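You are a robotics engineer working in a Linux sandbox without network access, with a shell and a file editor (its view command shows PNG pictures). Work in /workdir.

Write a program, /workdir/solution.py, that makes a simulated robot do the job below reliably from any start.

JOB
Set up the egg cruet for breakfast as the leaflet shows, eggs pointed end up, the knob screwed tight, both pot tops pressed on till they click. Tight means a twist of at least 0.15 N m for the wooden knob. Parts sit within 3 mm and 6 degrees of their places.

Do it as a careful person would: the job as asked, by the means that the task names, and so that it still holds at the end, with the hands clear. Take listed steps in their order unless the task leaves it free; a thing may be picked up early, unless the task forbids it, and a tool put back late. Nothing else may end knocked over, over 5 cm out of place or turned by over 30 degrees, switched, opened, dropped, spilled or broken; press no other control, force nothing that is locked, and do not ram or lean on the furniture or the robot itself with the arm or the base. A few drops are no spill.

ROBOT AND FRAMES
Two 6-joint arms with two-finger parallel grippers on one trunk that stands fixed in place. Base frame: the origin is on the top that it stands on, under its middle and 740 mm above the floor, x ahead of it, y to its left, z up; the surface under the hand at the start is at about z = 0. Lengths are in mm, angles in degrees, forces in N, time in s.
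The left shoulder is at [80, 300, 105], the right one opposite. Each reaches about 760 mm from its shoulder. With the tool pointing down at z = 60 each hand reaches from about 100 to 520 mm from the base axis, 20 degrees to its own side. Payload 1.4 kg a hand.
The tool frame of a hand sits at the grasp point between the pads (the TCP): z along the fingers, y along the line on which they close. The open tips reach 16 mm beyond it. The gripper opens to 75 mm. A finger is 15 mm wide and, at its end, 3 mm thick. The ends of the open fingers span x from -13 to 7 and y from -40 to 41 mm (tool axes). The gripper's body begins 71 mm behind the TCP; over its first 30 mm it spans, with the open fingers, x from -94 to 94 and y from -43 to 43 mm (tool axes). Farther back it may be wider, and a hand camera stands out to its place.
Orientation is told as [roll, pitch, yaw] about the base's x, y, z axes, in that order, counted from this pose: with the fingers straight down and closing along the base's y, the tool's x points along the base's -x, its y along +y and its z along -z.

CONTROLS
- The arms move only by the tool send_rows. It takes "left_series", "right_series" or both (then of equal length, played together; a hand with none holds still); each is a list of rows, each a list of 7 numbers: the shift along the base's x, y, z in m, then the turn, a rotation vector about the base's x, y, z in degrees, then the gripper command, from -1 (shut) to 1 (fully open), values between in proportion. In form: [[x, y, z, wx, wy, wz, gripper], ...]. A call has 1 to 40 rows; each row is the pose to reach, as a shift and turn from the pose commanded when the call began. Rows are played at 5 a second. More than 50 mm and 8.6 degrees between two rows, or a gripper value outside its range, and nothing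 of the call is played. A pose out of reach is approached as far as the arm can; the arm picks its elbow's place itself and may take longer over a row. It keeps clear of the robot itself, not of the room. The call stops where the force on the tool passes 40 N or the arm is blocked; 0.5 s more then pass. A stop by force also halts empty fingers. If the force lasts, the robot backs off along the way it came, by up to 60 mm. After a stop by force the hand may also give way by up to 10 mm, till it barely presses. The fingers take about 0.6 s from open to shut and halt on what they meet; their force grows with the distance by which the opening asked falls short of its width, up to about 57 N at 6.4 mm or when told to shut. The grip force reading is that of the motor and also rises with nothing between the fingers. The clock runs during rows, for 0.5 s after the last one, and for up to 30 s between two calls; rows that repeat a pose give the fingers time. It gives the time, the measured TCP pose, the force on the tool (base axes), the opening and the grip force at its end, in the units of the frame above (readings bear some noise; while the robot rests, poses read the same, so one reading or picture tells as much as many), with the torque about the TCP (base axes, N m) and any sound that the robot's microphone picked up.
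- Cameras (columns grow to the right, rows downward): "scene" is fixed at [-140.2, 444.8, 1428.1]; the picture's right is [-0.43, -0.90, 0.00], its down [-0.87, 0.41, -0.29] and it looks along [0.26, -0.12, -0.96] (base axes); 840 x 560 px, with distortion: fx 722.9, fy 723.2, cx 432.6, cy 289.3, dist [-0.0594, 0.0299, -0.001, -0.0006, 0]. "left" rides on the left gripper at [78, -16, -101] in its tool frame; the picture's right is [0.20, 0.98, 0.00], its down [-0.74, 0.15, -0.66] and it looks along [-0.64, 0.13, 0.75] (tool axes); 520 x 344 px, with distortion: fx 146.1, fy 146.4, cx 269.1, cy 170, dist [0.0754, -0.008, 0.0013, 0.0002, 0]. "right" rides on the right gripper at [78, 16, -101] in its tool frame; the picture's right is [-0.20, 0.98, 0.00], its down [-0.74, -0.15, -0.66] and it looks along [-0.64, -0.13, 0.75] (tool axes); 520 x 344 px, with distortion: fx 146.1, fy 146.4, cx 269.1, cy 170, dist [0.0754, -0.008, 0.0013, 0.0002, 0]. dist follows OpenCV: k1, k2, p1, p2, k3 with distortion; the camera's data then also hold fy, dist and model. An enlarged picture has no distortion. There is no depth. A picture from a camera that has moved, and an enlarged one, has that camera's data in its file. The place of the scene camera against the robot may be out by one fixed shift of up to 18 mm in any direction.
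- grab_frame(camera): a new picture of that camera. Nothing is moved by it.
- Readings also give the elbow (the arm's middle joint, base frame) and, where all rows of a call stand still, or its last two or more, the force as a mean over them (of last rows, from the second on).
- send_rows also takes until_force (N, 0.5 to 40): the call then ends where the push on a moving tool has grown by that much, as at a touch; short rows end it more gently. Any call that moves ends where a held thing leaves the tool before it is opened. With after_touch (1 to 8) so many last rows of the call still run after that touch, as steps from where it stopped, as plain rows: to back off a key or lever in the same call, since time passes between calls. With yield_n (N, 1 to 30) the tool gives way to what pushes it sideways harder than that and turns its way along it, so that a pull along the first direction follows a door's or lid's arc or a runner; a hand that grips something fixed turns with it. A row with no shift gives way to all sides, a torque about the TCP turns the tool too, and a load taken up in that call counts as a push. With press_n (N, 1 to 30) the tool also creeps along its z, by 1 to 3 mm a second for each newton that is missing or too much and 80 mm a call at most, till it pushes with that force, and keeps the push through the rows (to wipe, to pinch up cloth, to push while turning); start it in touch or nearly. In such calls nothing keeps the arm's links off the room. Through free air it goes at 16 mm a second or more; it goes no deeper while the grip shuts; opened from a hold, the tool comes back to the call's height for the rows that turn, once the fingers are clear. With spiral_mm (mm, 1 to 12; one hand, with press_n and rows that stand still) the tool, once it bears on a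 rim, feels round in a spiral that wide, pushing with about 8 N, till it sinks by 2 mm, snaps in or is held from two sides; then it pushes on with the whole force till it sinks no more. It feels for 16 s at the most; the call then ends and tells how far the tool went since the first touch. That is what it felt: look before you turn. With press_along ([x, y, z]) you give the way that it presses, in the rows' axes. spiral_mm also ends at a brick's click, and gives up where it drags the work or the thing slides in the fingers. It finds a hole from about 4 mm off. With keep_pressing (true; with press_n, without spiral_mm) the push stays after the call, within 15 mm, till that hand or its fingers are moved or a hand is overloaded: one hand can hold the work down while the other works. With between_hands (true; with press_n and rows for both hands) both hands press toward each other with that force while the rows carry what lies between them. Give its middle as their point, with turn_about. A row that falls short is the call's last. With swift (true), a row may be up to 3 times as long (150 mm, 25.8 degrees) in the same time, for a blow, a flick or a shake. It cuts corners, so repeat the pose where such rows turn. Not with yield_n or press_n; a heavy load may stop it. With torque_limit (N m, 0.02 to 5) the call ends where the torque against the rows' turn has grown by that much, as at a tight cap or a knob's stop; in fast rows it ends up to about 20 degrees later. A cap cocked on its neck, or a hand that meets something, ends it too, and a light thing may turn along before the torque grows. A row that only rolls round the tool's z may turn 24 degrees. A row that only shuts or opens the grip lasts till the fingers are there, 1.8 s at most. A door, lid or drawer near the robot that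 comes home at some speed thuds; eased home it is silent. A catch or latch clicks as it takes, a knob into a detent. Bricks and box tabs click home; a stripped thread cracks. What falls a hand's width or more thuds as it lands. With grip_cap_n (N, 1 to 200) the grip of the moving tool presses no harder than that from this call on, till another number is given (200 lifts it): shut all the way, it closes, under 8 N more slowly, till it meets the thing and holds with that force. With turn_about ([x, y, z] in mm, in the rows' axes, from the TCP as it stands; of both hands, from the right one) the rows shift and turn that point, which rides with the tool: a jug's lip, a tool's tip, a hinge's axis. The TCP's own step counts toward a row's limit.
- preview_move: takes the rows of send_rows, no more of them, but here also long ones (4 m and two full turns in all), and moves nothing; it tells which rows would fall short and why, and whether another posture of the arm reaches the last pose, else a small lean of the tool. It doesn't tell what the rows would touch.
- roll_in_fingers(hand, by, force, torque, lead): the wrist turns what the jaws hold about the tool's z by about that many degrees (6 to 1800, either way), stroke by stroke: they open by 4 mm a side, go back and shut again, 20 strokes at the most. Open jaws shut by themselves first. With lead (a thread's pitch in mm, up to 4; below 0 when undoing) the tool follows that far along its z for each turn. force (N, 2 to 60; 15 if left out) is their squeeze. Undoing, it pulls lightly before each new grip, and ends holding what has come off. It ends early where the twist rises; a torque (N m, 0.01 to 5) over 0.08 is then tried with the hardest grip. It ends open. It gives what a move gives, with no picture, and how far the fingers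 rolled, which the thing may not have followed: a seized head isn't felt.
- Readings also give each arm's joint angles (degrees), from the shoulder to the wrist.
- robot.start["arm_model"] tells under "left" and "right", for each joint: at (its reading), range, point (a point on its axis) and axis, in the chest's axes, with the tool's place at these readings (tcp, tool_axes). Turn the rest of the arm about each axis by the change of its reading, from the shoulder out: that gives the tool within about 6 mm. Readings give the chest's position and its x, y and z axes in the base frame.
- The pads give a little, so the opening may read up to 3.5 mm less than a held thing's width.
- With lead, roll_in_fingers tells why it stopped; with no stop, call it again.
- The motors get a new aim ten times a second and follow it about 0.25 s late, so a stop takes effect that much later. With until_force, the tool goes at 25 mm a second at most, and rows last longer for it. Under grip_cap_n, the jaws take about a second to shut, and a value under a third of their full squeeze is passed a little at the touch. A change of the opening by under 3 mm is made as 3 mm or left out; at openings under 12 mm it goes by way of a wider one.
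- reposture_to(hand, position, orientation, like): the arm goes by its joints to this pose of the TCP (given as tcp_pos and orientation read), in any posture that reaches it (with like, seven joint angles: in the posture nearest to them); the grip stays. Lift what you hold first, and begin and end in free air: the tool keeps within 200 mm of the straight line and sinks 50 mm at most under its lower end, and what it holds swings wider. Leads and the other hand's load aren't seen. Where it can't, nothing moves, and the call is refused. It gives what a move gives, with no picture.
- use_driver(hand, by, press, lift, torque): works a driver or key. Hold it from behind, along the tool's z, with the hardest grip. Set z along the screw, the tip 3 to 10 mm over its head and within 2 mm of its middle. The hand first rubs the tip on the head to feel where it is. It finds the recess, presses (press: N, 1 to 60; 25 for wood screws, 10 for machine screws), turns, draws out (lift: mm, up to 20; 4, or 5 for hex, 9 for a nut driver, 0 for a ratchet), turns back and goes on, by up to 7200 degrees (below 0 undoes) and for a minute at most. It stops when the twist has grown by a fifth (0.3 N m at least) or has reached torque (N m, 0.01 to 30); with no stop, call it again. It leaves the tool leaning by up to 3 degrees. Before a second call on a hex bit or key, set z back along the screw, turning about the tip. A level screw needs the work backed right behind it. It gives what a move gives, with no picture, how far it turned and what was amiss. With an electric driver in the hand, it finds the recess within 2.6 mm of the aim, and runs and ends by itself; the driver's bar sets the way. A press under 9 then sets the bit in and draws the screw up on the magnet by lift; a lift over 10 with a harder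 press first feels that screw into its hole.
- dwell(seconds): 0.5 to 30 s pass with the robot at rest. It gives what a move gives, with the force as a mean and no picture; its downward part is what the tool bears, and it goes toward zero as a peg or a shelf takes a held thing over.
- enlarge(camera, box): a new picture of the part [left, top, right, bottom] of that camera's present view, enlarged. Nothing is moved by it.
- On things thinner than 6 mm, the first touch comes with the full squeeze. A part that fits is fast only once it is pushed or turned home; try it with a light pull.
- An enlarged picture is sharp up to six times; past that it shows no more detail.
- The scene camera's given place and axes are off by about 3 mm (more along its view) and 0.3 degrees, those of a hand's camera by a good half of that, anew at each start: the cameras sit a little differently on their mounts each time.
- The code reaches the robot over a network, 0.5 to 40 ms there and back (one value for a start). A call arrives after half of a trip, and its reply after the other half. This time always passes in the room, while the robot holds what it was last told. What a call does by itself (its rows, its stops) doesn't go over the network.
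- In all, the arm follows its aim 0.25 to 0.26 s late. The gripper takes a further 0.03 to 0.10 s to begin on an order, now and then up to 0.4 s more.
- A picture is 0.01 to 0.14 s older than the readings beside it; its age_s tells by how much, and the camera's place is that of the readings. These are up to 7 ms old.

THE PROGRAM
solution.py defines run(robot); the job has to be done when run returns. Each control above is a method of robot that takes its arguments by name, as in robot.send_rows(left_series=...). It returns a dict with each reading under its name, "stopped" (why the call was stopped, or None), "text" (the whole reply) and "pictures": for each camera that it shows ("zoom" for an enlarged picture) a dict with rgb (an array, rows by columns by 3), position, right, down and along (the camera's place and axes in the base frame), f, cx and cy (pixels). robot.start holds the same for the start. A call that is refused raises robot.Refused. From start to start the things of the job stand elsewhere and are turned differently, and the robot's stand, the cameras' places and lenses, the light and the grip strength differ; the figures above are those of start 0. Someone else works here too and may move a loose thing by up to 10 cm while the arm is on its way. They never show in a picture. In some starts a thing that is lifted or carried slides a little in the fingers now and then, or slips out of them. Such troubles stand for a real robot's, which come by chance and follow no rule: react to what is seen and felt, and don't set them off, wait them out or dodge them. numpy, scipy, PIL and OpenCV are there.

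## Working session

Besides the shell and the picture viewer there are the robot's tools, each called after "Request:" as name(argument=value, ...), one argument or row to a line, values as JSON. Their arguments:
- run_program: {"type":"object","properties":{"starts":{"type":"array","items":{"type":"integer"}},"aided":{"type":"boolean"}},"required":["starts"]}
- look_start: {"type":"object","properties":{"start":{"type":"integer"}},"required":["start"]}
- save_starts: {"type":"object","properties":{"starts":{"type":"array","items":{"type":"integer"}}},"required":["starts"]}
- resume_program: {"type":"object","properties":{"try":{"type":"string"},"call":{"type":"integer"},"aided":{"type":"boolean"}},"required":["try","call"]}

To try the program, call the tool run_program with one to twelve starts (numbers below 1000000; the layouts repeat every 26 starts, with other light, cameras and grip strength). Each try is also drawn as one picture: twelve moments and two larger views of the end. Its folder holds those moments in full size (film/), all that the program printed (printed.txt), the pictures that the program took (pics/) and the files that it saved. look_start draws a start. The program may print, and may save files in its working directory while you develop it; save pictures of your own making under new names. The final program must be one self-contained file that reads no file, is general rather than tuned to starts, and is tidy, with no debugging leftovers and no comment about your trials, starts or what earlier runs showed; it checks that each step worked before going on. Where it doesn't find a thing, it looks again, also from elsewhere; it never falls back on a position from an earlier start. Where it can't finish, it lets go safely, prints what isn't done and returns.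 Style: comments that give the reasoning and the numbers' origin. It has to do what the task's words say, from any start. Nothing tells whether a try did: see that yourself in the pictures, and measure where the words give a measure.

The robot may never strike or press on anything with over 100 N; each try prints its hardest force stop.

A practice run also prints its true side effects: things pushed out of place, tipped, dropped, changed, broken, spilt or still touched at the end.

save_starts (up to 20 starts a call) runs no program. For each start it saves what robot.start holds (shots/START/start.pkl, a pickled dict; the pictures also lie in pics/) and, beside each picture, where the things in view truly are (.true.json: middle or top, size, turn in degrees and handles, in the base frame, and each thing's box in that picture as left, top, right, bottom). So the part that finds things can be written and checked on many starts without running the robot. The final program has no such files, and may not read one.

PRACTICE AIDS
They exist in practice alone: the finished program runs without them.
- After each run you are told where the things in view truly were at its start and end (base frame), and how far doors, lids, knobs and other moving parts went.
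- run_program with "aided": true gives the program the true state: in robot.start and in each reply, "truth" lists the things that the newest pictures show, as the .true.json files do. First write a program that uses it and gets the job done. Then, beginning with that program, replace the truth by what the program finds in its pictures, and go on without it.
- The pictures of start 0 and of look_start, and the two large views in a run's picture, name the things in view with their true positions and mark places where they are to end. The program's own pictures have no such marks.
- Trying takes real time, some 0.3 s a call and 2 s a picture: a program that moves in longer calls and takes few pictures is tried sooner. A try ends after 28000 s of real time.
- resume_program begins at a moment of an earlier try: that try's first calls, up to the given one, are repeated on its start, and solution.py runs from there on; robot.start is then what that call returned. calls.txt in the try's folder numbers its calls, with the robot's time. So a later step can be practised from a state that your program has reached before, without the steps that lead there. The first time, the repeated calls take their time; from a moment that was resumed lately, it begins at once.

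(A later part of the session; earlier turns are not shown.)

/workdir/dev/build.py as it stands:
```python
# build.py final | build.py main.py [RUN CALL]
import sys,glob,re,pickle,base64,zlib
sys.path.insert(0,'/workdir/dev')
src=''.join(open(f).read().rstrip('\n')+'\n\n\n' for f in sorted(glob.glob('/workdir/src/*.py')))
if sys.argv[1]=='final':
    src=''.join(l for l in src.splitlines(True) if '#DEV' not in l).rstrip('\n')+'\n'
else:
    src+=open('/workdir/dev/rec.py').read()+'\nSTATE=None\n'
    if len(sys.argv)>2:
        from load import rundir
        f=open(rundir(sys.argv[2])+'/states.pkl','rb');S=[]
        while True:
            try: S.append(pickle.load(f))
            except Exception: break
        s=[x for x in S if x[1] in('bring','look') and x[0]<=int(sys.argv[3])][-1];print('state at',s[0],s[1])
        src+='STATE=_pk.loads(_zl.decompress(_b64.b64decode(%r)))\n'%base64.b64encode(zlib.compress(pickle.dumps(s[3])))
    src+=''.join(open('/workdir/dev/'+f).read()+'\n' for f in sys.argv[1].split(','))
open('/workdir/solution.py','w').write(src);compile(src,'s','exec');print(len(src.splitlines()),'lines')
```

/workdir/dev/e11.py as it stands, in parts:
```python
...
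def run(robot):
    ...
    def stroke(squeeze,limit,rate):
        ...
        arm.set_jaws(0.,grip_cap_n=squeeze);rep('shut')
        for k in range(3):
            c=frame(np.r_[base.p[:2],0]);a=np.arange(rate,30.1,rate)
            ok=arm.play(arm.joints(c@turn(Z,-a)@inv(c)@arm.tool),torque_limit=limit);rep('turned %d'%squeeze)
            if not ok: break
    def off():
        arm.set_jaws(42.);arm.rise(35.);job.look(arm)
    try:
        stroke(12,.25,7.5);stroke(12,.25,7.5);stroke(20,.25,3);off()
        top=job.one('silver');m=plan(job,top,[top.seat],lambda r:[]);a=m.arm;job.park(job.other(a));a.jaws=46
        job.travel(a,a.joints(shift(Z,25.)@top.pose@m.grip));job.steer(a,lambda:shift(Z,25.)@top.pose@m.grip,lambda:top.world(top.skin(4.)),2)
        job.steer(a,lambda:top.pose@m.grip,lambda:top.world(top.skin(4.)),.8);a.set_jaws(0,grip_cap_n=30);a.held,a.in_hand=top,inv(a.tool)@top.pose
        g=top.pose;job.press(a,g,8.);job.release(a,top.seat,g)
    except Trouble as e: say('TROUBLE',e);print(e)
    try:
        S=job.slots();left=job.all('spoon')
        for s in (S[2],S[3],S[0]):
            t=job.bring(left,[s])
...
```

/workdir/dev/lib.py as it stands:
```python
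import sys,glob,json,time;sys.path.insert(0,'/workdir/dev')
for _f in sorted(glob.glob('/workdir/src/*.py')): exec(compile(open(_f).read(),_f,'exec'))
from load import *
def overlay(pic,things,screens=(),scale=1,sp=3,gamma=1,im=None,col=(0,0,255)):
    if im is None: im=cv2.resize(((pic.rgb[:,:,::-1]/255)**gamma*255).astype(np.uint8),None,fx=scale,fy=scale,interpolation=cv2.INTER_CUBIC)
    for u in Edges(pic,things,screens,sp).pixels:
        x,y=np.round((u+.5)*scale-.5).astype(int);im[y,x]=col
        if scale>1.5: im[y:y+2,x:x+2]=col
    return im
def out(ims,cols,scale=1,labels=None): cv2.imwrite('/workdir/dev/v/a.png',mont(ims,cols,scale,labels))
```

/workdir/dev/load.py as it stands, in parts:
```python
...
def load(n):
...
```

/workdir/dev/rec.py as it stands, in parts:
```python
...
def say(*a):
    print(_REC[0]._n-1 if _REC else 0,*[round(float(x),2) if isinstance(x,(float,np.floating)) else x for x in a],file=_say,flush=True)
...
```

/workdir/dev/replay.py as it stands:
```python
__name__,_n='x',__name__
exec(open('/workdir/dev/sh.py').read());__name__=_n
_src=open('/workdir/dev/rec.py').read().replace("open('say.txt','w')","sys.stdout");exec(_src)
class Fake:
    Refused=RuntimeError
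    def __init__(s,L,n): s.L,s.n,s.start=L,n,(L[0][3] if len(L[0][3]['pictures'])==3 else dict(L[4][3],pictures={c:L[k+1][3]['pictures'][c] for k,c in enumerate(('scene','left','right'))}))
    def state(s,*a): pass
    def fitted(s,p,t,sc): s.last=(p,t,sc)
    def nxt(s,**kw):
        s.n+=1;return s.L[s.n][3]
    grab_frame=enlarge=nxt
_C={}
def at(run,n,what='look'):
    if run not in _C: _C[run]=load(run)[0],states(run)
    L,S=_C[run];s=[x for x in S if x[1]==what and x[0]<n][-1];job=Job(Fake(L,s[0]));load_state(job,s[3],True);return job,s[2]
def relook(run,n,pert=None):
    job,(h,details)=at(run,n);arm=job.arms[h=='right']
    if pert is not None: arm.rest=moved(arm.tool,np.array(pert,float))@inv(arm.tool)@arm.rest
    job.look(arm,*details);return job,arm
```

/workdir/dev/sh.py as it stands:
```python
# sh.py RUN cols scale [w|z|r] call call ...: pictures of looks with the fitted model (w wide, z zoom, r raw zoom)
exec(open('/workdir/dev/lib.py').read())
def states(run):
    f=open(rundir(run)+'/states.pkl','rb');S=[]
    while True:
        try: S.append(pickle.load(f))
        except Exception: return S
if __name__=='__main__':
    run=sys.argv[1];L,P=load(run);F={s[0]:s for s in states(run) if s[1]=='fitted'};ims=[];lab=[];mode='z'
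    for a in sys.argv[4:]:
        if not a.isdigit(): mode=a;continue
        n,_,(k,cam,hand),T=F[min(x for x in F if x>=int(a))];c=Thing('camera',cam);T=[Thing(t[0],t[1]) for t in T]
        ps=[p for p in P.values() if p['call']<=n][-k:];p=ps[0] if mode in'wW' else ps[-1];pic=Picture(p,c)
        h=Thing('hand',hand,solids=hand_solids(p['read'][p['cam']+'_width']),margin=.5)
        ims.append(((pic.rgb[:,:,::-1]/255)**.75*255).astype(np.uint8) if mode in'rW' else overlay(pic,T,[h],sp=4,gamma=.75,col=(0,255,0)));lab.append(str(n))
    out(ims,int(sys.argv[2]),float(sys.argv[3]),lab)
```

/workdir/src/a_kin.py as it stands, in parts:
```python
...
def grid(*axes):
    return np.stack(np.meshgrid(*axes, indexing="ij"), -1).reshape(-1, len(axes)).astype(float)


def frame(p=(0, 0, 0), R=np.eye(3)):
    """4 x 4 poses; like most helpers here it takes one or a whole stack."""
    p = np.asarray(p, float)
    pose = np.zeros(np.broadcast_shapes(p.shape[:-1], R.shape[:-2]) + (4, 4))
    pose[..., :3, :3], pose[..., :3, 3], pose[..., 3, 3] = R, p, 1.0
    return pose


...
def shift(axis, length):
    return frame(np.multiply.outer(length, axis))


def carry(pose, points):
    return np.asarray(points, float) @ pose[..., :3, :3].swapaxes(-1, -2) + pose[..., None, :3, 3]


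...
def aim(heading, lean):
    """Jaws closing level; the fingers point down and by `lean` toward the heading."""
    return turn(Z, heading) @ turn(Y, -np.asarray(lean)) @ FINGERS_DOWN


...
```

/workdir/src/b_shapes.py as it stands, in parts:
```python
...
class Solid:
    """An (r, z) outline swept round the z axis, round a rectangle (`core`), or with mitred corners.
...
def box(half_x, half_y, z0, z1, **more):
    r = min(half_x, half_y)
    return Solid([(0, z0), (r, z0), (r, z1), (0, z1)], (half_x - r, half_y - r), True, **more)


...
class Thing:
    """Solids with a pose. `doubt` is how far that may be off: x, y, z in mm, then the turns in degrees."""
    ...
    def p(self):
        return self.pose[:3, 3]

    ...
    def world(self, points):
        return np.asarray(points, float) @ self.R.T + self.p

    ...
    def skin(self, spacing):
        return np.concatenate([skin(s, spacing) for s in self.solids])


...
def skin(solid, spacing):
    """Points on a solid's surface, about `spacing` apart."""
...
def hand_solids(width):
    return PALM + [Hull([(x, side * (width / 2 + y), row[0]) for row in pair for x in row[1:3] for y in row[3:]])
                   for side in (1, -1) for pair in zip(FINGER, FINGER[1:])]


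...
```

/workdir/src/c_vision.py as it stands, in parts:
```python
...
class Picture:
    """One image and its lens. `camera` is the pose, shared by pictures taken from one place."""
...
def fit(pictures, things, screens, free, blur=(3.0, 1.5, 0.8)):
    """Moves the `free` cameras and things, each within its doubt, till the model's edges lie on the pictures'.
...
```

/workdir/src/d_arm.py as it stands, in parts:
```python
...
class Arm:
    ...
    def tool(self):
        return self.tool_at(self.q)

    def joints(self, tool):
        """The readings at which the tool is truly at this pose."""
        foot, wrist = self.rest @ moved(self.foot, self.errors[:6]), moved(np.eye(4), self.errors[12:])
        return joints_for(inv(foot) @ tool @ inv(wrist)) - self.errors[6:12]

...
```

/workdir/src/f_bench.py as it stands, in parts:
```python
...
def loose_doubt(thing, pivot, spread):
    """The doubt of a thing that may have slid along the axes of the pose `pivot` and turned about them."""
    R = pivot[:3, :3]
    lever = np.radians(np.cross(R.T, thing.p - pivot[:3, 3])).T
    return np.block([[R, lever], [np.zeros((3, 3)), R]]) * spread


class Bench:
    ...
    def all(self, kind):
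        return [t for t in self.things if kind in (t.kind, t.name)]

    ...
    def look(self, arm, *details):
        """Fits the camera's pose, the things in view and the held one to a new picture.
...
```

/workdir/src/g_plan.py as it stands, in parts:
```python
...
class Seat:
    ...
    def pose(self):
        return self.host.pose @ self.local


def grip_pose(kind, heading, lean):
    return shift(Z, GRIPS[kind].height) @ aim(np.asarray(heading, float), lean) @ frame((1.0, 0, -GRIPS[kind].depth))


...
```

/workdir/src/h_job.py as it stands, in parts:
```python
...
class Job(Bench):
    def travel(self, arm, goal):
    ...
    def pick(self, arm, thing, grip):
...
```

```bash
cd /workdir; ls runs | tail -1; cat runs/019*/say.txt | grep -v -e travel -e 'low \[\]' -e steer -e ' held ' | sed 's/  */ /g' | cut -c1-200 | head -120
```

```text
019_start16
11 knob [ 0.4 0.3 112.99] base [331.16 21.43 0. ] -87.0
12 shut yaw 95.16 F [1.4 0.8 1.4] T [-0.08 0.03 0. ] 25.0 12.7 {} [([332.0, 21.0, 63.0], -87.0)]
13 turned 12 yaw 66.19 F [5.1 4.3 4.5] T [-0.06 0.04 0.15] 25.1 13.7 {} [([332.0, 21.0, 63.0], -87.0)]
14 turned 12 yaw 36.78 F [-3.4 -3. 0.7] T [ 0.11 -0.02 0.3 ] 25.0 13.0 {} [([332.0, 21.0, 63.0], -87.0)]
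15 turned 12 yaw 6.75 F [-1.1 -1.3 -0.4] T [ 0.04 -0.03 0.24] 24.8 13.1 {} [([332.0, 21.0, 63.0], -87.0)]
19 knob [ 0.38 0.22 112.99] base [331.21 21.37 0. ] -86.98
20 shut yaw 94.33 F [0.3 1.1 0. ] T [-0.05 -0.04 0.03] 24.8 13.5 {} [([332.0, 21.0, 63.0], -87.0)]
21 turned 12 yaw 65.99 F [-3.7 -4.9 0.3] T [-0.03 0.04 0.31] 24.8 13.6 {} [([332.0, 21.0, 63.0], -87.0)]
22 turned 12 yaw 35.48 F [ 0.7 -0.5 0.7] T [ 0.09 -0.04 0.16] 25.1 8.5 {} [([332.0, 21.0, 63.0], -87.0)]
23 turned 12 yaw 5.54 F [3.7 3.1 2.7] T [ 0.09 -0.07 0.2 ] 25.0 10.1 {} [([332.0, 21.0, 63.0], -87.0)]
30 knob [ 0.52 0.16 113.03] base [331.22 21.43 0. ] -86.99
31 shut yaw 95.32 F [2.9 1.8 2.6] T [-0.06 0.08 -0.01] 24.6 19.8 {} [([332.0, 21.0, 63.0], -87.0)]
32 turned 20 yaw 67.27 F [2.7 1.9 1.7] T [0.02 0.05 0.25] 24.4 19.0 {} [([332.0, 21.0, 63.0], -87.0)]
33 turned 20 yaw 36.86 F [ 0.9 -0.3 1. ] T [0.12 0. 0.22] 24.4 19.3 {} [([332.0, 21.0, 63.0], -87.0)]
34 turned 20 yaw 6.57 F [-2.4 -4.2 -0.1] T [ 0.09 -0.02 0.12] 24.6 19.7 {} [([332.0, 21.0, 63.0], -87.0)]
48 look left 0.65 cam [-0.04 -0.14 -0.08 0.01 -0.01 0.02] low ['gallery0.34']
60 press 4 [ 0.21 0.71 -0.39 -0. -0. 0.1 ] [ 2.7 -0.7 4.3] None None
61 press 8 [-0.35 0.13 -0.92 0.09 0.18 0.06] [-1.2 0.3 6.7] None None
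62 press 12 [-0.14 0.24 -2.11 0.09 0.18 0.15] [-3.9 2.2 10. ] None snap
63 eased [-0.02 -0.35 -1.13 0.13 0.05 0.08] [ 2. -1.6 0.8]
67 placed silver 0.8 [ 0.2 0.32 -0.38 0.52 -0.4 -0. ]
67 MOVE spoon right 15.04 to [333.72 -13.12 30. ]
84 thing spoon 0.67 185.0 [ 440.05 -347.97 8. ]
85 shut 21.6 9.6 [-0.02 -0.35 -1.81 -0.15 0. 0.44] [1.9 0.4 0.4]
88 lifted 21.6 tilt 0.76 [0.7 0.6 0. ]
108 sink 68.14 [-0.09 0.15 69.72 0.22 -0.14 -0.34] [0.8 1.9 1.8] None None 
109 sink 61.14 [ 0.45 0.14 62.03 0.32 -0.23 -0.28] [1.8 2.4 2.3] None None 
110 sink 43.14 [ 0.15 -0.44 43.96 0.22 -0.14 -0.34] [2.6 2.8 0.8] None None 
111 sink 25.14 [-0.52 -0.39 25.45 0.32 -0.14 -0.33] [2.6 2.2 0.9] None None 
112 sink 7.14 [ 0.57 0.63 9.31 0.52 -0.31 -0.23] [1.4 0.6 1. ] None None 
113 sink -3.67 [ 0.45 1. 0.67 0.72 -0.48 -0.22] [2.1 1.6 1.6] None None 
118 placed spoon 0.52 [ 1.26 0.94 -1.08 -0.18 -0.31 3.6 ]
118 MOVE spoon left 5.49 to [367.73 23.13 30. ]
145 thing spoon 0.0 0.0 [334.08 -15.72 30. ]
146 shut 21.6 11.5 [ 0.78 -0.99 0.43 -0.03 0.23 -0.27] [ 0.3 -0.2 0.5]
149 lifted 21.6 tilt 4.06 [ 0.8 -0.3 -0.6]
149 TROUBLE no clear way for the left hand
152 TROUBLE no clear way for the right hand
```

```bash
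cd /workdir && rm -f dev/v/a.png && python dev/sh.py 19 3 0.95 z 84 88 107 118 w 121 145 z 149 r 107 118; cat runs/019*/say.txt | awk '$1>84' | grep -e steer -e ' held ' | sed 's/  */ /g' | head -30
```

```text
88 held 0.55 slid [-0.82 -0.81 0.43 1.4 -0.76 2.03]
92 held 0.57 slid [ 0.06 0.12 -0.28 0.85 -0.08 1.5 ]
92 steer [ 3.69 -3.68 2.94 -0.22 -0.16 -3.02]
95 held 0.54 slid [-0.11 0.73 -0.05 -0.75 -0.06 -0.49]
95 steer [-0.71 1.08 1.41 0.16 0.09 0.86]
98 held 0.61 slid [ 0.03 -0.64 -0.07 0.93 -0.07 0.89]
98 steer [-0.97 1.16 -1.85 -0.15 0.23 -0.38]
101 held 0.57 slid [ 0.16 0.11 -0.18 -0.32 0.02 -0.48]
101 steer [-1.29 0.85 -1.45 -0.16 0.29 0.24]
104 held 0.58 slid [ 0.51 0.1 -0.26 -0.02 0.43 0.1 ]
104 steer [-0.47 0.8 0.71 -0.21 -0.18 0.17]
107 held 0.60 slid [-0.52 -0.25 0.31 0.35 -0.41 0.3 ]
107 steer [ 0.51 0.07 -0.36 0.22 -0.14 -0.34]
124 steer [0.71 5.16 0.87 0.04 0.47 4.04]
127 steer [ 0.87 -0.55 1.32 -0.01 -0.51 -3.89]
130 steer [-0.5 -2.15 -1.57 0.09 0.35 -0.9 ]
133 steer [-1.25 0.04 -0.99 0.11 0.21 -2.83]
136 steer [ 0.42 0.03 1.27 -0.4 0.07 2.52]
139 steer [-0.37 1.87 0.9 0.16 -0.39 4.59]
142 steer [-2.44 -1.65 0.43 -0.25 -0.37 -0.57]
145 steer [-0.05 -0.58 -0.36 -0.13 0.06 -0.18]
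149 held 0.38 slid [-5.04 0.94 2.33 0.5 -4.12 1.06]
```

View /workdir/dev/v/a.png

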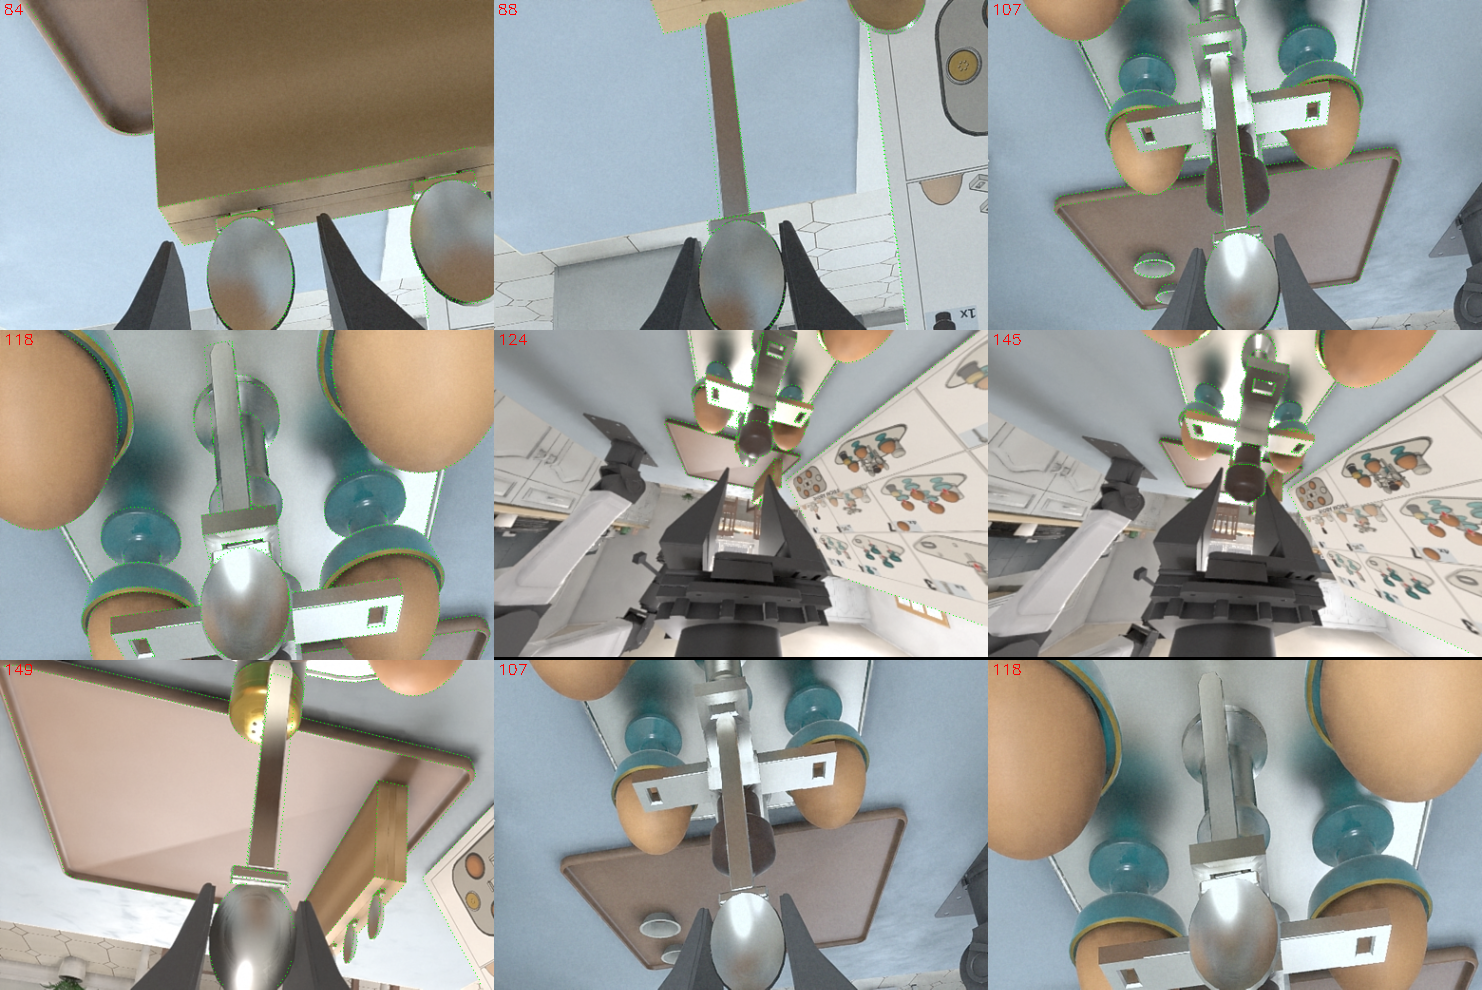

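```bash
cd /workdir && python - <<'E'
s=open('dev/e11.py').read()
s=s[:s.index("    try:\n        stroke(12")]+'''    try:
        stroke(15,.2,7.5);stroke(30,.25,3);stroke(57,.3,3);stroke(57,.45,3);stroke(57,.7,3);stroke(57,2,3);off()
        t=job.all('spoon')[0];job.pick(arm,t,grip_pose('spoon',0,30.))
        job.look(arm,carry(arm.tool@arm.in_hand,grid((-8,8),(-8,8),(-5,25))))
        a=job.arms[0];job.travel(arm,arm.joints(frame((330,-130,210))@aim(30.,30.)))
        for z in (190,):
            job.travel(a,a.joints(frame((300,-50,z))@aim(-65.,55.)));job.look(arm);job.look(a,t.world(t.skin(4.)),t.world(grid((-8,8),(-8,8),(-5,25))))
    except Trouble as e: say('TROUBLE',e);print(e)
'''
open('dev/e11.py','w').write(s)
E
python dev/build.py e11.py 18 216
```

```text
state at 211 look
1196 lines
```

Request:
resume_program(
  try="018_start16",
  call=874,
  aided=true,
)

```text
start 16: the program ran to its end; ended at 1112 s after 80 calls; force stops 0; side effects: ec spoon0 is still touched; picture: runs/020_start16/film.png
truly, at the start (base frame, mm): cruet base middle [332.0, 21.0, 63.0], turned -87.0 degrees; column middle [433.0, 232.0, 45.0], turned -87.0 degrees; teal egg cup middle [234.0, 405.0, 27.0], turned 40.0 degrees; boiled egg middle [329.0, 396.0, 32.0], turned -87.0 degrees; teal egg cup middle [238.0, 321.0, 27.0], turned 4.0 degrees; boiled egg middle [334.0, 311.0, 32.0], turned -87.0 degrees; teal egg cup middle [244.0, 221.0, 27.0], turned -87.0 degrees; boiled egg middle [424.0, 401.0, 32.0], turned -87.0 degrees; teal egg cup middle [338.0, 226.0, 27.0], turned -87.0 degrees; boiled egg middle [428.0, 317.0, 32.0], turned -87.0 degrees; salt pot middle [350.0, -298.0, 31.0], turned -90.0 degrees; pepper pot middle [350.0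, -364.0, 31.0], turned -90.0 degrees; spoon gallery middle [335.0, -205.0, 13.0], turned -78.0 degrees; egg spoon middle [440.0, -198.0, 61.0], turned -90.0 degrees; egg spoon middle [440.0, -248.0, 61.0], turned -90.0 degrees; egg spoon middle [440.0, -298.0, 61.0], turned -90.0 degrees
truly, at the end (base frame, mm): cruet base middle [332.0, 21.0, 63.0], turned -87.0 degrees; column middle [332.0, 20.0, 55.0], turned -131.0 degrees; teal egg cup middle [377.0, 71.0, 37.0], turned -17.0 degrees; boiled egg middle [281.0, 65.0, 67.0], turned -144.0 degrees; teal egg cup middle [282.0, 65.0, 37.0], turned -8.0 degrees; boiled egg middle [287.0, -31.0, 67.0], turned -144.0 degrees; teal egg cup middle [287.0, -30.0, 37.0], turned -129.0 degrees; boiled egg middle [383.0, -26.0, 67.0], turned -145.0 degrees; teal egg cup middle [383.0, -25.0, 37.0], turned -114.0 degrees; boiled egg middle [378.0, 71.0, 67.0], turned -129.0 degrees; salt pot middle [327.0, 119.0, 41.0], turned -28.0 degrees; pepper pot middle [337.0, -77.0, 41.0], turned -27.0 degrees; spoon gallery middle [332.0, 21.0, 104.0], turned 3.0 degrees; egg spoon middle [335.0, -129.0, 171.0], turned -61.0 degrees; egg spoon middle [440.0, -248.0, 61.0], turned -90.0 degrees; egg spoon middle [440.0, -298.0, 61.0], turned -90.0 degrees
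```

```bash
cd /workdir; ls runs | tail -1; cat runs/020*/say.txt | grep -v -e travel -e 'low \[\]' -e steer -e ' held ' | sed 's/  */ /g' | cut -c1-260 | head -60;  tail -5 runs/020*/say.txt | cut -c1-40
```

```text
020_start16
11 knob [ 0.23 0.25 112.98] base [331.18 21.33 0. ] -87.02
12 shut yaw 95.05 F [-2.3 -0.6 0.7] T [-0.04 -0.08 0.01] 25.0 13.2 {} [([332.0, 21.0, 63.0], -87.0)]
13 turned 15 yaw 66.33 F [1.3 2. 1.2] T [-0.02 0.07 0.17] 25.1 13.5 {} [([332.0, 21.0, 63.0], -87.0)]
14 turned 15 yaw 36.87 F [4.2 3.8 2.7] T [0.14 0.05 0.22] 25.0 13.3 {} [([332.0, 21.0, 63.0], -87.0)]
15 turned 15 yaw 6.88 F [-5.4 -6.2 0.3] T [0.02 0. 0.24] 24.8 12.4 {} [([332.0, 21.0, 63.0], -87.0)]
19 knob [ 0.28 0.25 112.94] base [331.2 21.35 0. ] -87.02
20 shut yaw 94.13 F [1.3 1.1 1.6] T [-0.06 0.11 0.01] 24.6 27.2 {} [([332.0, 21.0, 63.0], -87.0)]
21 turned 30 yaw 90.3 F [-3.4 -3.4 -3. ] T [ 0.01 0.12 -0.08] 24.5 27.5 {'stopped': 'stopped in row 3 (right hand): the torque grew by the amount asked; the commanded pose is now the measured one', 'stopped in row 3 (right hand)': 'the torque grew by the amoun
25 knob [ 0.35 0.3 112.97] base [331.15 21.38 0. ] -87.06
26 shut yaw 95.13 F [ 0. -0.7 -0.1] T [-0.02 -0.03 -0.05] 24.1 50.7 {} [([332.0, 21.0, 63.0], -87.0)]
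27 turned 57 yaw 92.48 F [-1.4 -0.7 -0.2] T [ 0. -0.03 -0.19] 24.1 50.9 {'stopped': 'stopped in row 3 (right hand): the torque grew by the amount asked; the commanded pose is now the measured one', 'stopped in row 3 (right hand)': 'the torque grew by the amoun
31 knob [ 0.47 0.15 113.01] base [331.24 21.45 0. ] -87.03
32 shut yaw 95.26 F [1.5 1.7 1.3] T [-0.15 0.12 -0.05] 24.1 50.7 {} [([332.0, 21.0, 63.0], -87.0)]
33 turned 57 yaw 85.66 F [-7.2 -7.3 -5.2] T [ 0.05 -0.09 -0.04] 24.1 51.4 {'stopped': 'stopped in row 5 (right hand): the torque grew by the amount asked; the commanded pose is now the measured one', 'stopped in row 5 (right hand)': 'the torque grew by the amo
37 knob [ 0.37 0.2 113.05] base [331.25 21.35 0. ] -86.97
38 shut yaw 94.66 F [0.9 1. 1.6] T [-0.09 -0.09 -0.06] 24.2 50.5 {} [([332.0, 21.0, 63.0], -87.0)]
39 turned 57 yaw 68.96 F [ 1.2 -0.7 0. ] T [0.02 0.16 0.63] 24.2 51.4 {} [([332.0, 21.0, 63.0], -87.0)]
40 turned 57 yaw 39.01 F [-2.2 -5.2 -0.1] T [0.16 0.08 0.77] 24.1 51.4 {} [([332.0, 21.0, 63.0], -87.0)]
41 turned 57 yaw 9.13 F [1.8 0.9 1.3] T [-0.06 -0.06 0.64] 24.0 51.2 {} [([332.0, 21.0, 63.0], -87.0)]
48 knob [ 0.52 0.18 112.96] base [331.25 21.49 0. ] -87.03
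49 shut yaw 94.93 F [-3.2 -2.6 -0.3] T [ 0.03 -0.29 0.05] 24.4 50.6 {} [([332.0, 21.0, 63.0], -87.0)]
50 turned 57 yaw 69.11 F [-0.4 -1.5 -0.9] T [-0.02 0.08 0.68] 24.0 51.1 {} [([332.0, 21.0, 63.0], -87.0)]
51 turned 57 yaw 39.15 F [5.9 4.3 3.6] T [-0.09 0.03 0.7 ] 24.0 51.1 {} [([332.0, 21.0, 63.0], -87.0)]
52 turned 57 yaw 8.62 F [-6.8 -7.4 -0.3] T [ 0.06 -0.14 0.65] 24.0 50.6 {} [([332.0, 21.0, 63.0], -87.0)]
67 thing spoon 0.66 180.0 [ 440.2 -197.63 8. ]
68 shut 21.5 11.5 [ 0.19 0.26 -1.3 -0.06 0.13 -0.11] [ 1.1 -0.1 0.2]
71 lifted 21.5 tilt 0.46 [-2.6 -0.7 -2.3]
73 travel right 3 [30.04 -4.   91.94 64.
74 travel left 2 [-51.81  -2.49 107.01  
77 look right 0.63 cam [-0.79 -0.27 -0.2
77   held 0.51 slid [-0.6   0.59  0.43  
80 look left 0.70 cam [-1.11  1.57 -1.13
```

```bash
cd /workdir && cat > dev/t16.py <<'E'
exec(open('/workdir/dev/replay.py').read())
from scipy.optimize import minimize
G0=dict(hw=3.2,ht=1.3,tl=4.,tw=1.2,z0=0.,cw=7.4,ct=1.8,ch=3.,bw=10.6,bz=89.7,bl=1.49,bx=-2.75,bd=6.,cz=72.)
def shape(G):
    g=type('g',(),G)
    return [Solid([(0,0),(g.bw,0),(g.bw,.2*g.bd),(.755*g.bw,.63*g.bd),(.38*g.bw,.92*g.bd),(0,g.bd)],at=(g.bx,0,g.bz),axes=np.array([[0,0,1],[1,0,0],[0,g.bl,0]]),crease=70),
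      box(g.ct,g.cw,g.cz,g.cz+g.ch),Solid([(0,g.z0),(g.tw,g.z0),(g.hw,g.z0+g.tl),(g.hw,g.cz),(0,g.cz)],mitred=True,axes=np.diag([g.ht/g.hw,1,1]))]
V=[]
for run,ns in ((19,(84,88,95,107,118,149)),(20,(67,71,73,77,80))):
    L,P=load(run);F={s[0]:s for s in states(run) if s[1]=='fitted'}
    for n in ns:
        _,_,(k,cam,hand),T=F[n];c=Thing('camera',cam);T=[Thing(t[0],t[1]) for t in T];ps=[p for p in P.values() if p['call']<=n][-k:]
        pics=[Picture(p,c) for p in ps[1:]];h=Thing('hand',hand,solids=hand_solids(ps[0]['read'][ps[0]['cam']+'_width']),margin=.3)
        sp=min([t for t in T if t.kind=='spoon'],key=lambda t:norm(t.world(90*Z)-hand[:3,3]));sp.doubt=loose_doubt(sp,sp.pose@shift(Z,90.),(1,1,1,2,2,3))
        V.append((pics,sp,[h]+[t for t in T if t.kind in('block','gallery','knob')]))
def score(G,keep=False):
    S=shape(G);tot=[]
    for pics,sp,sc in V:
        p0=sp.pose;sp.solids=S;s=fit(pics,[sp],sc,[sp],(4,2.5,1.5,1.) if keep else (1.5,1.));tot.append(s)
        if not keep: sp.pose=p0
    return np.mean(tot)
G=dict(G0);print(score(G,True))
if len(sys.argv)>1:
  for d in (.5,.3,.15):
    best=score(G)
    for k in G:
        if k=='cz': continue
        for sg in (1,-1):
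            while True:
                H=dict(G);H[k]+=sg*d*{'bl':.06,'tl':3,'z0':2}.get(k,1);s=score(H)
                if s>best+3e-4: G,best=H,s
                else: break
    print(score(G,True),{k:round(v,2) for k,v in G.items()})
ims=[overlay(p,[sp],sc,sp=5,gamma=.8,col=(0,0,255)) for pics,sp,sc in V for p in pics]
out([ims[i] for i in (4,5,7,8,10,11)],3,1)
E
rm -f dev/v/a.png; time python dev/t16.py 1
```

```text
0.6722030301731924
0.6808202555438393 {'hw': 3.2, 'ht': 1.3, 'tl': 4.0, 'tw': 1.7, 'z0': 1.0, 'cw': 7.4, 'ct': 1.3, 'ch': 3.5, 'bw': 10.6, 'bz': 89.7, 'bl': 1.49, 'bx': -2.75, 'bd': 6.0, 'cz': 72.0}
0.6830621837376154 {'hw': 3.2, 'ht': 1.3, 'tl': 4.0, 'tw': 2.0, 'z0': 1.6, 'cw': 7.4, 'ct': 1.6, 'ch': 3.5, 'bw': 10.6, 'bz': 89.7, 'bl': 1.49, 'bx': -2.75, 'bd': 6.0, 'cz': 72.0}
0.6875421423433186 {'hw': 3.2, 'ht': 1.3, 'tl': 4.0, 'tw': 2.15, 'z0': 1.9, 'cw': 7.4, 'ct': 1.6, 'ch': 3.5, 'bw': 10.6, 'bz': 89.55, 'bl': 1.49, 'bx': -2.75, 'bd': 6.0, 'cz': 72.0}Traceback (most recent call last):
  File "/workdir/dev/t16.py", line 35, in <module>
    out([ims[i] for i in (4,5,7,8,10,11)],3,1)
         ~~~^^^
IndexError: list index out of range

real	0m10.912s
user	0m10.821s
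sys	0m0.109s
```

View /workdir/dev/v/a.png

```text
The path /workdir/dev/v/a.png does not exist. Please provide a valid path.
```

```bash
cd /workdir; ls; ls src dev runs; wc -l src/*.py; cat src/a_kin.py
```

```text
dev
pics
runs
shots
solution.py
src
start0
dev:
G.json
ba.pkl
ba_load.py
basic.py
build.py
cal_8_16.pkl
cal_8_42.pkl
cal_8_68.pkl
e1.py
e10.py
e11.py
e2.py
e3.py
e4.py
e5.py
e6.py
e7.py
e8.py
e9.py
geo.py
lag.py
lag2.py
lag3.py
lib.py
load.py
mont.py
old
planview.py
rec.py
replay.py
sh.py
t1.py
t10.py
t11.py
t12.py
t13.py
t14.py
t15.py
t16.py
t2.py
t3.py
t4.py
t5.py
t6.py
t7.py
t8.py
t9.py
v
view.py
w16.py

runs:
002_start1
004_start15
005_start16
006_start17
006_start5
006_start7
006_start8
007_start16
008_start16
008_start42
008_start68
009_start16
010_start6
010_start8
011_start0
011_start1
011_start10
011_start14
011_start16
011_start17
011_start20
011_start4
011_start5
011_start6
011_start7
011_start8
012_start16
013_start16
014_start10
014_start16
015_start10
016_start16
017_start16
018_start16
019_start16
020_start16

src:
a_kin.py
b_shapes.py
c_vision.py
d_arm.py
e_scene.py
f_bench.py
g_plan.py
h_job.py
  128 src/a_kin.py
  229 src/b_shapes.py
  182 src/c_vision.py
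  146 src/d_arm.py
   23 src/e_scene.py
   98 src/f_bench.py
  149 src/g_plan.py
  160 src/h_job.py
 1115 total
import collections
import functools
import itertools

import cv2
import numpy as np
from numpy.linalg import inv, norm
from scipy import linalg, ndimage
from scipy.spatial import ConvexHull
from scipy.spatial.transform import Rotation

# ---------------------------------------------------------------- poses and kinematics

X, Y, Z = np.eye(3)
SIDE = {"left": 1.0, "right": -1.0}


class Trouble(Exception):
    """A step did not go as planned."""


def rot(vector):
    """Rotation matrices of rotation vectors in degrees."""
    vector = np.radians(np.asarray(vector, float))
    return Rotation.from_rotvec(vector.reshape(-1, 3)).as_matrix().reshape(vector.shape + (3,))


def rotvec(matrix):
    vector = Rotation.from_matrix(matrix[..., :3, :3].reshape(-1, 3, 3)).as_rotvec()
    return np.degrees(vector).reshape(matrix.shape[:-2] + (3,))


def unit(v):
    v = np.asarray(v, float)
    return v / np.maximum(norm(v, axis=-1, keepdims=True), 1e-12)


def wrap(angle, period=360.0):
    return (angle + period / 2) % period - period / 2


def grid(*axes):
    return np.stack(np.meshgrid(*axes, indexing="ij"), -1).reshape(-1, len(axes)).astype(float)


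def frame(p=(0, 0, 0), R=np.eye(3)):
    """4 x 4 poses; like most helpers here it takes one or a whole stack."""
    p = np.asarray(p, float)
    pose = np.zeros(np.broadcast_shapes(p.shape[:-1], R.shape[:-2]) + (4, 4))
    pose[..., :3, :3], pose[..., :3, 3], pose[..., 3, 3] = R, p, 1.0
    return pose


def turn(axis, angle):
    return frame(R=rot(np.multiply.outer(angle, axis)))


def shift(axis, length):
    return frame(np.multiply.outer(length, axis))


def carry(pose, points):
    return np.asarray(points, float) @ pose[..., :3, :3].swapaxes(-1, -2) + pose[..., None, :3, 3]


def change(start, end):
    """Shift and rotation vector from one pose to another, in base axes."""
    return np.concatenate([end[..., :3, 3] - start[..., :3, 3], rotvec(end @ inv(start))], -1)


def moved(pose, by):
    return frame(pose[..., :3, 3] + by[..., :3], rot(by[..., 3:]) @ pose[..., :3, :3])


def yaw_of(pose):
    return np.degrees(np.arctan2(-pose[..., 0, 1], pose[..., 1, 1]))


def tilt_of(pose):
    return np.degrees(np.arccos(np.clip(pose[..., 2, 2], -1, 1)))


FINGERS_DOWN = turn(Y, 180.0)


def aim(heading, lean):
    """Jaws closing level; the fingers point down and by `lean` toward the heading."""
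    return turn(Z, heading) @ turn(Y, -np.asarray(lean)) @ FINGERS_DOWN


# From robot.start["arm_model"]: the way from joint to joint with upper arm upright, forearm level and
# fingers down; each joint's axis, its angle in that posture, and its range.
LINKS = np.array([(0, 0, 105), (20, 0, 0), (0, 0, 264), (245, 0, 60), (0, 0, -74), (0, 0, 0), (-44, 0, -166.25)])
AXES = np.array([Z, Y, Y, Y, X, Z])
SQUARE = np.array([0, 0, 90, 90, 0, 0])
LOW, HIGH = np.array([-148, -88, 2, -88, -88, -118]), np.array([148, 118, 175, 88, 88, 118])
UPPER, FORE, DROP = norm(LINKS[2:5], axis=1)
FORE_BEND = np.degrees(np.arctan2(LINKS[3, 2], LINKS[3, 0]))


def chain(q):
    """Poses of the six joints and then of the tool, from the arm's foot."""
    poses = [np.eye(4)]
    for k in range(6):
        poses.append(poses[-1] @ frame(LINKS[k]) @ turn(AXES[k], q[..., k] - SQUARE[k]))
    return poses[1:] + [poses[-1] @ frame(LINKS[6]) @ FINGERS_DOWN]


def joints_for(tool):
    """The inverse of `chain`, elbow up; a pose out of reach gives a stretched elbow."""
    wrist = tool @ inv(frame(LINKS[6]) @ FINGERS_DOWN)
    x, y, z = np.moveaxis(wrist[..., :3, 3] - LINKS[0], -1, 0)
    swing = np.arctan2(y, x)
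    M = turn(Z, -np.degrees(swing)) @ wrist
    pitch, roll = np.arctan2(M[..., 0, 2], M[..., 2, 2]), np.arctan2(M[..., 1, 0], M[..., 1, 1])
    tilt = np.arcsin(np.clip(-M[..., 1, 2], -1, 1))
    r, z = np.hypot(x, y) - LINKS[1, 0] + DROP * np.sin(pitch), z + DROP * np.cos(pitch)
    bend = np.arccos(np.clip((r * r + z * z - UPPER ** 2 - FORE ** 2) / (2 * UPPER * FORE), -1, 1))
    shoulder = np.arctan2(r, z) - np.arctan2(FORE * np.sin(bend), UPPER + FORE * np.cos(bend))
    elbow = bend + np.radians(FORE_BEND)
    return np.degrees(np.stack([swing, shoulder, elbow, np.pi + pitch - shoulder - elbow, tilt, roll], -1))


def slack(q):
    """Degrees left to the nearest joint stop, or to the nearly stretched elbow."""
    return np.minimum(np.minimum(q - LOW, HIGH - q).min(-1), (q[..., 2] - FORE_BEND - 10.0) / 3)
```

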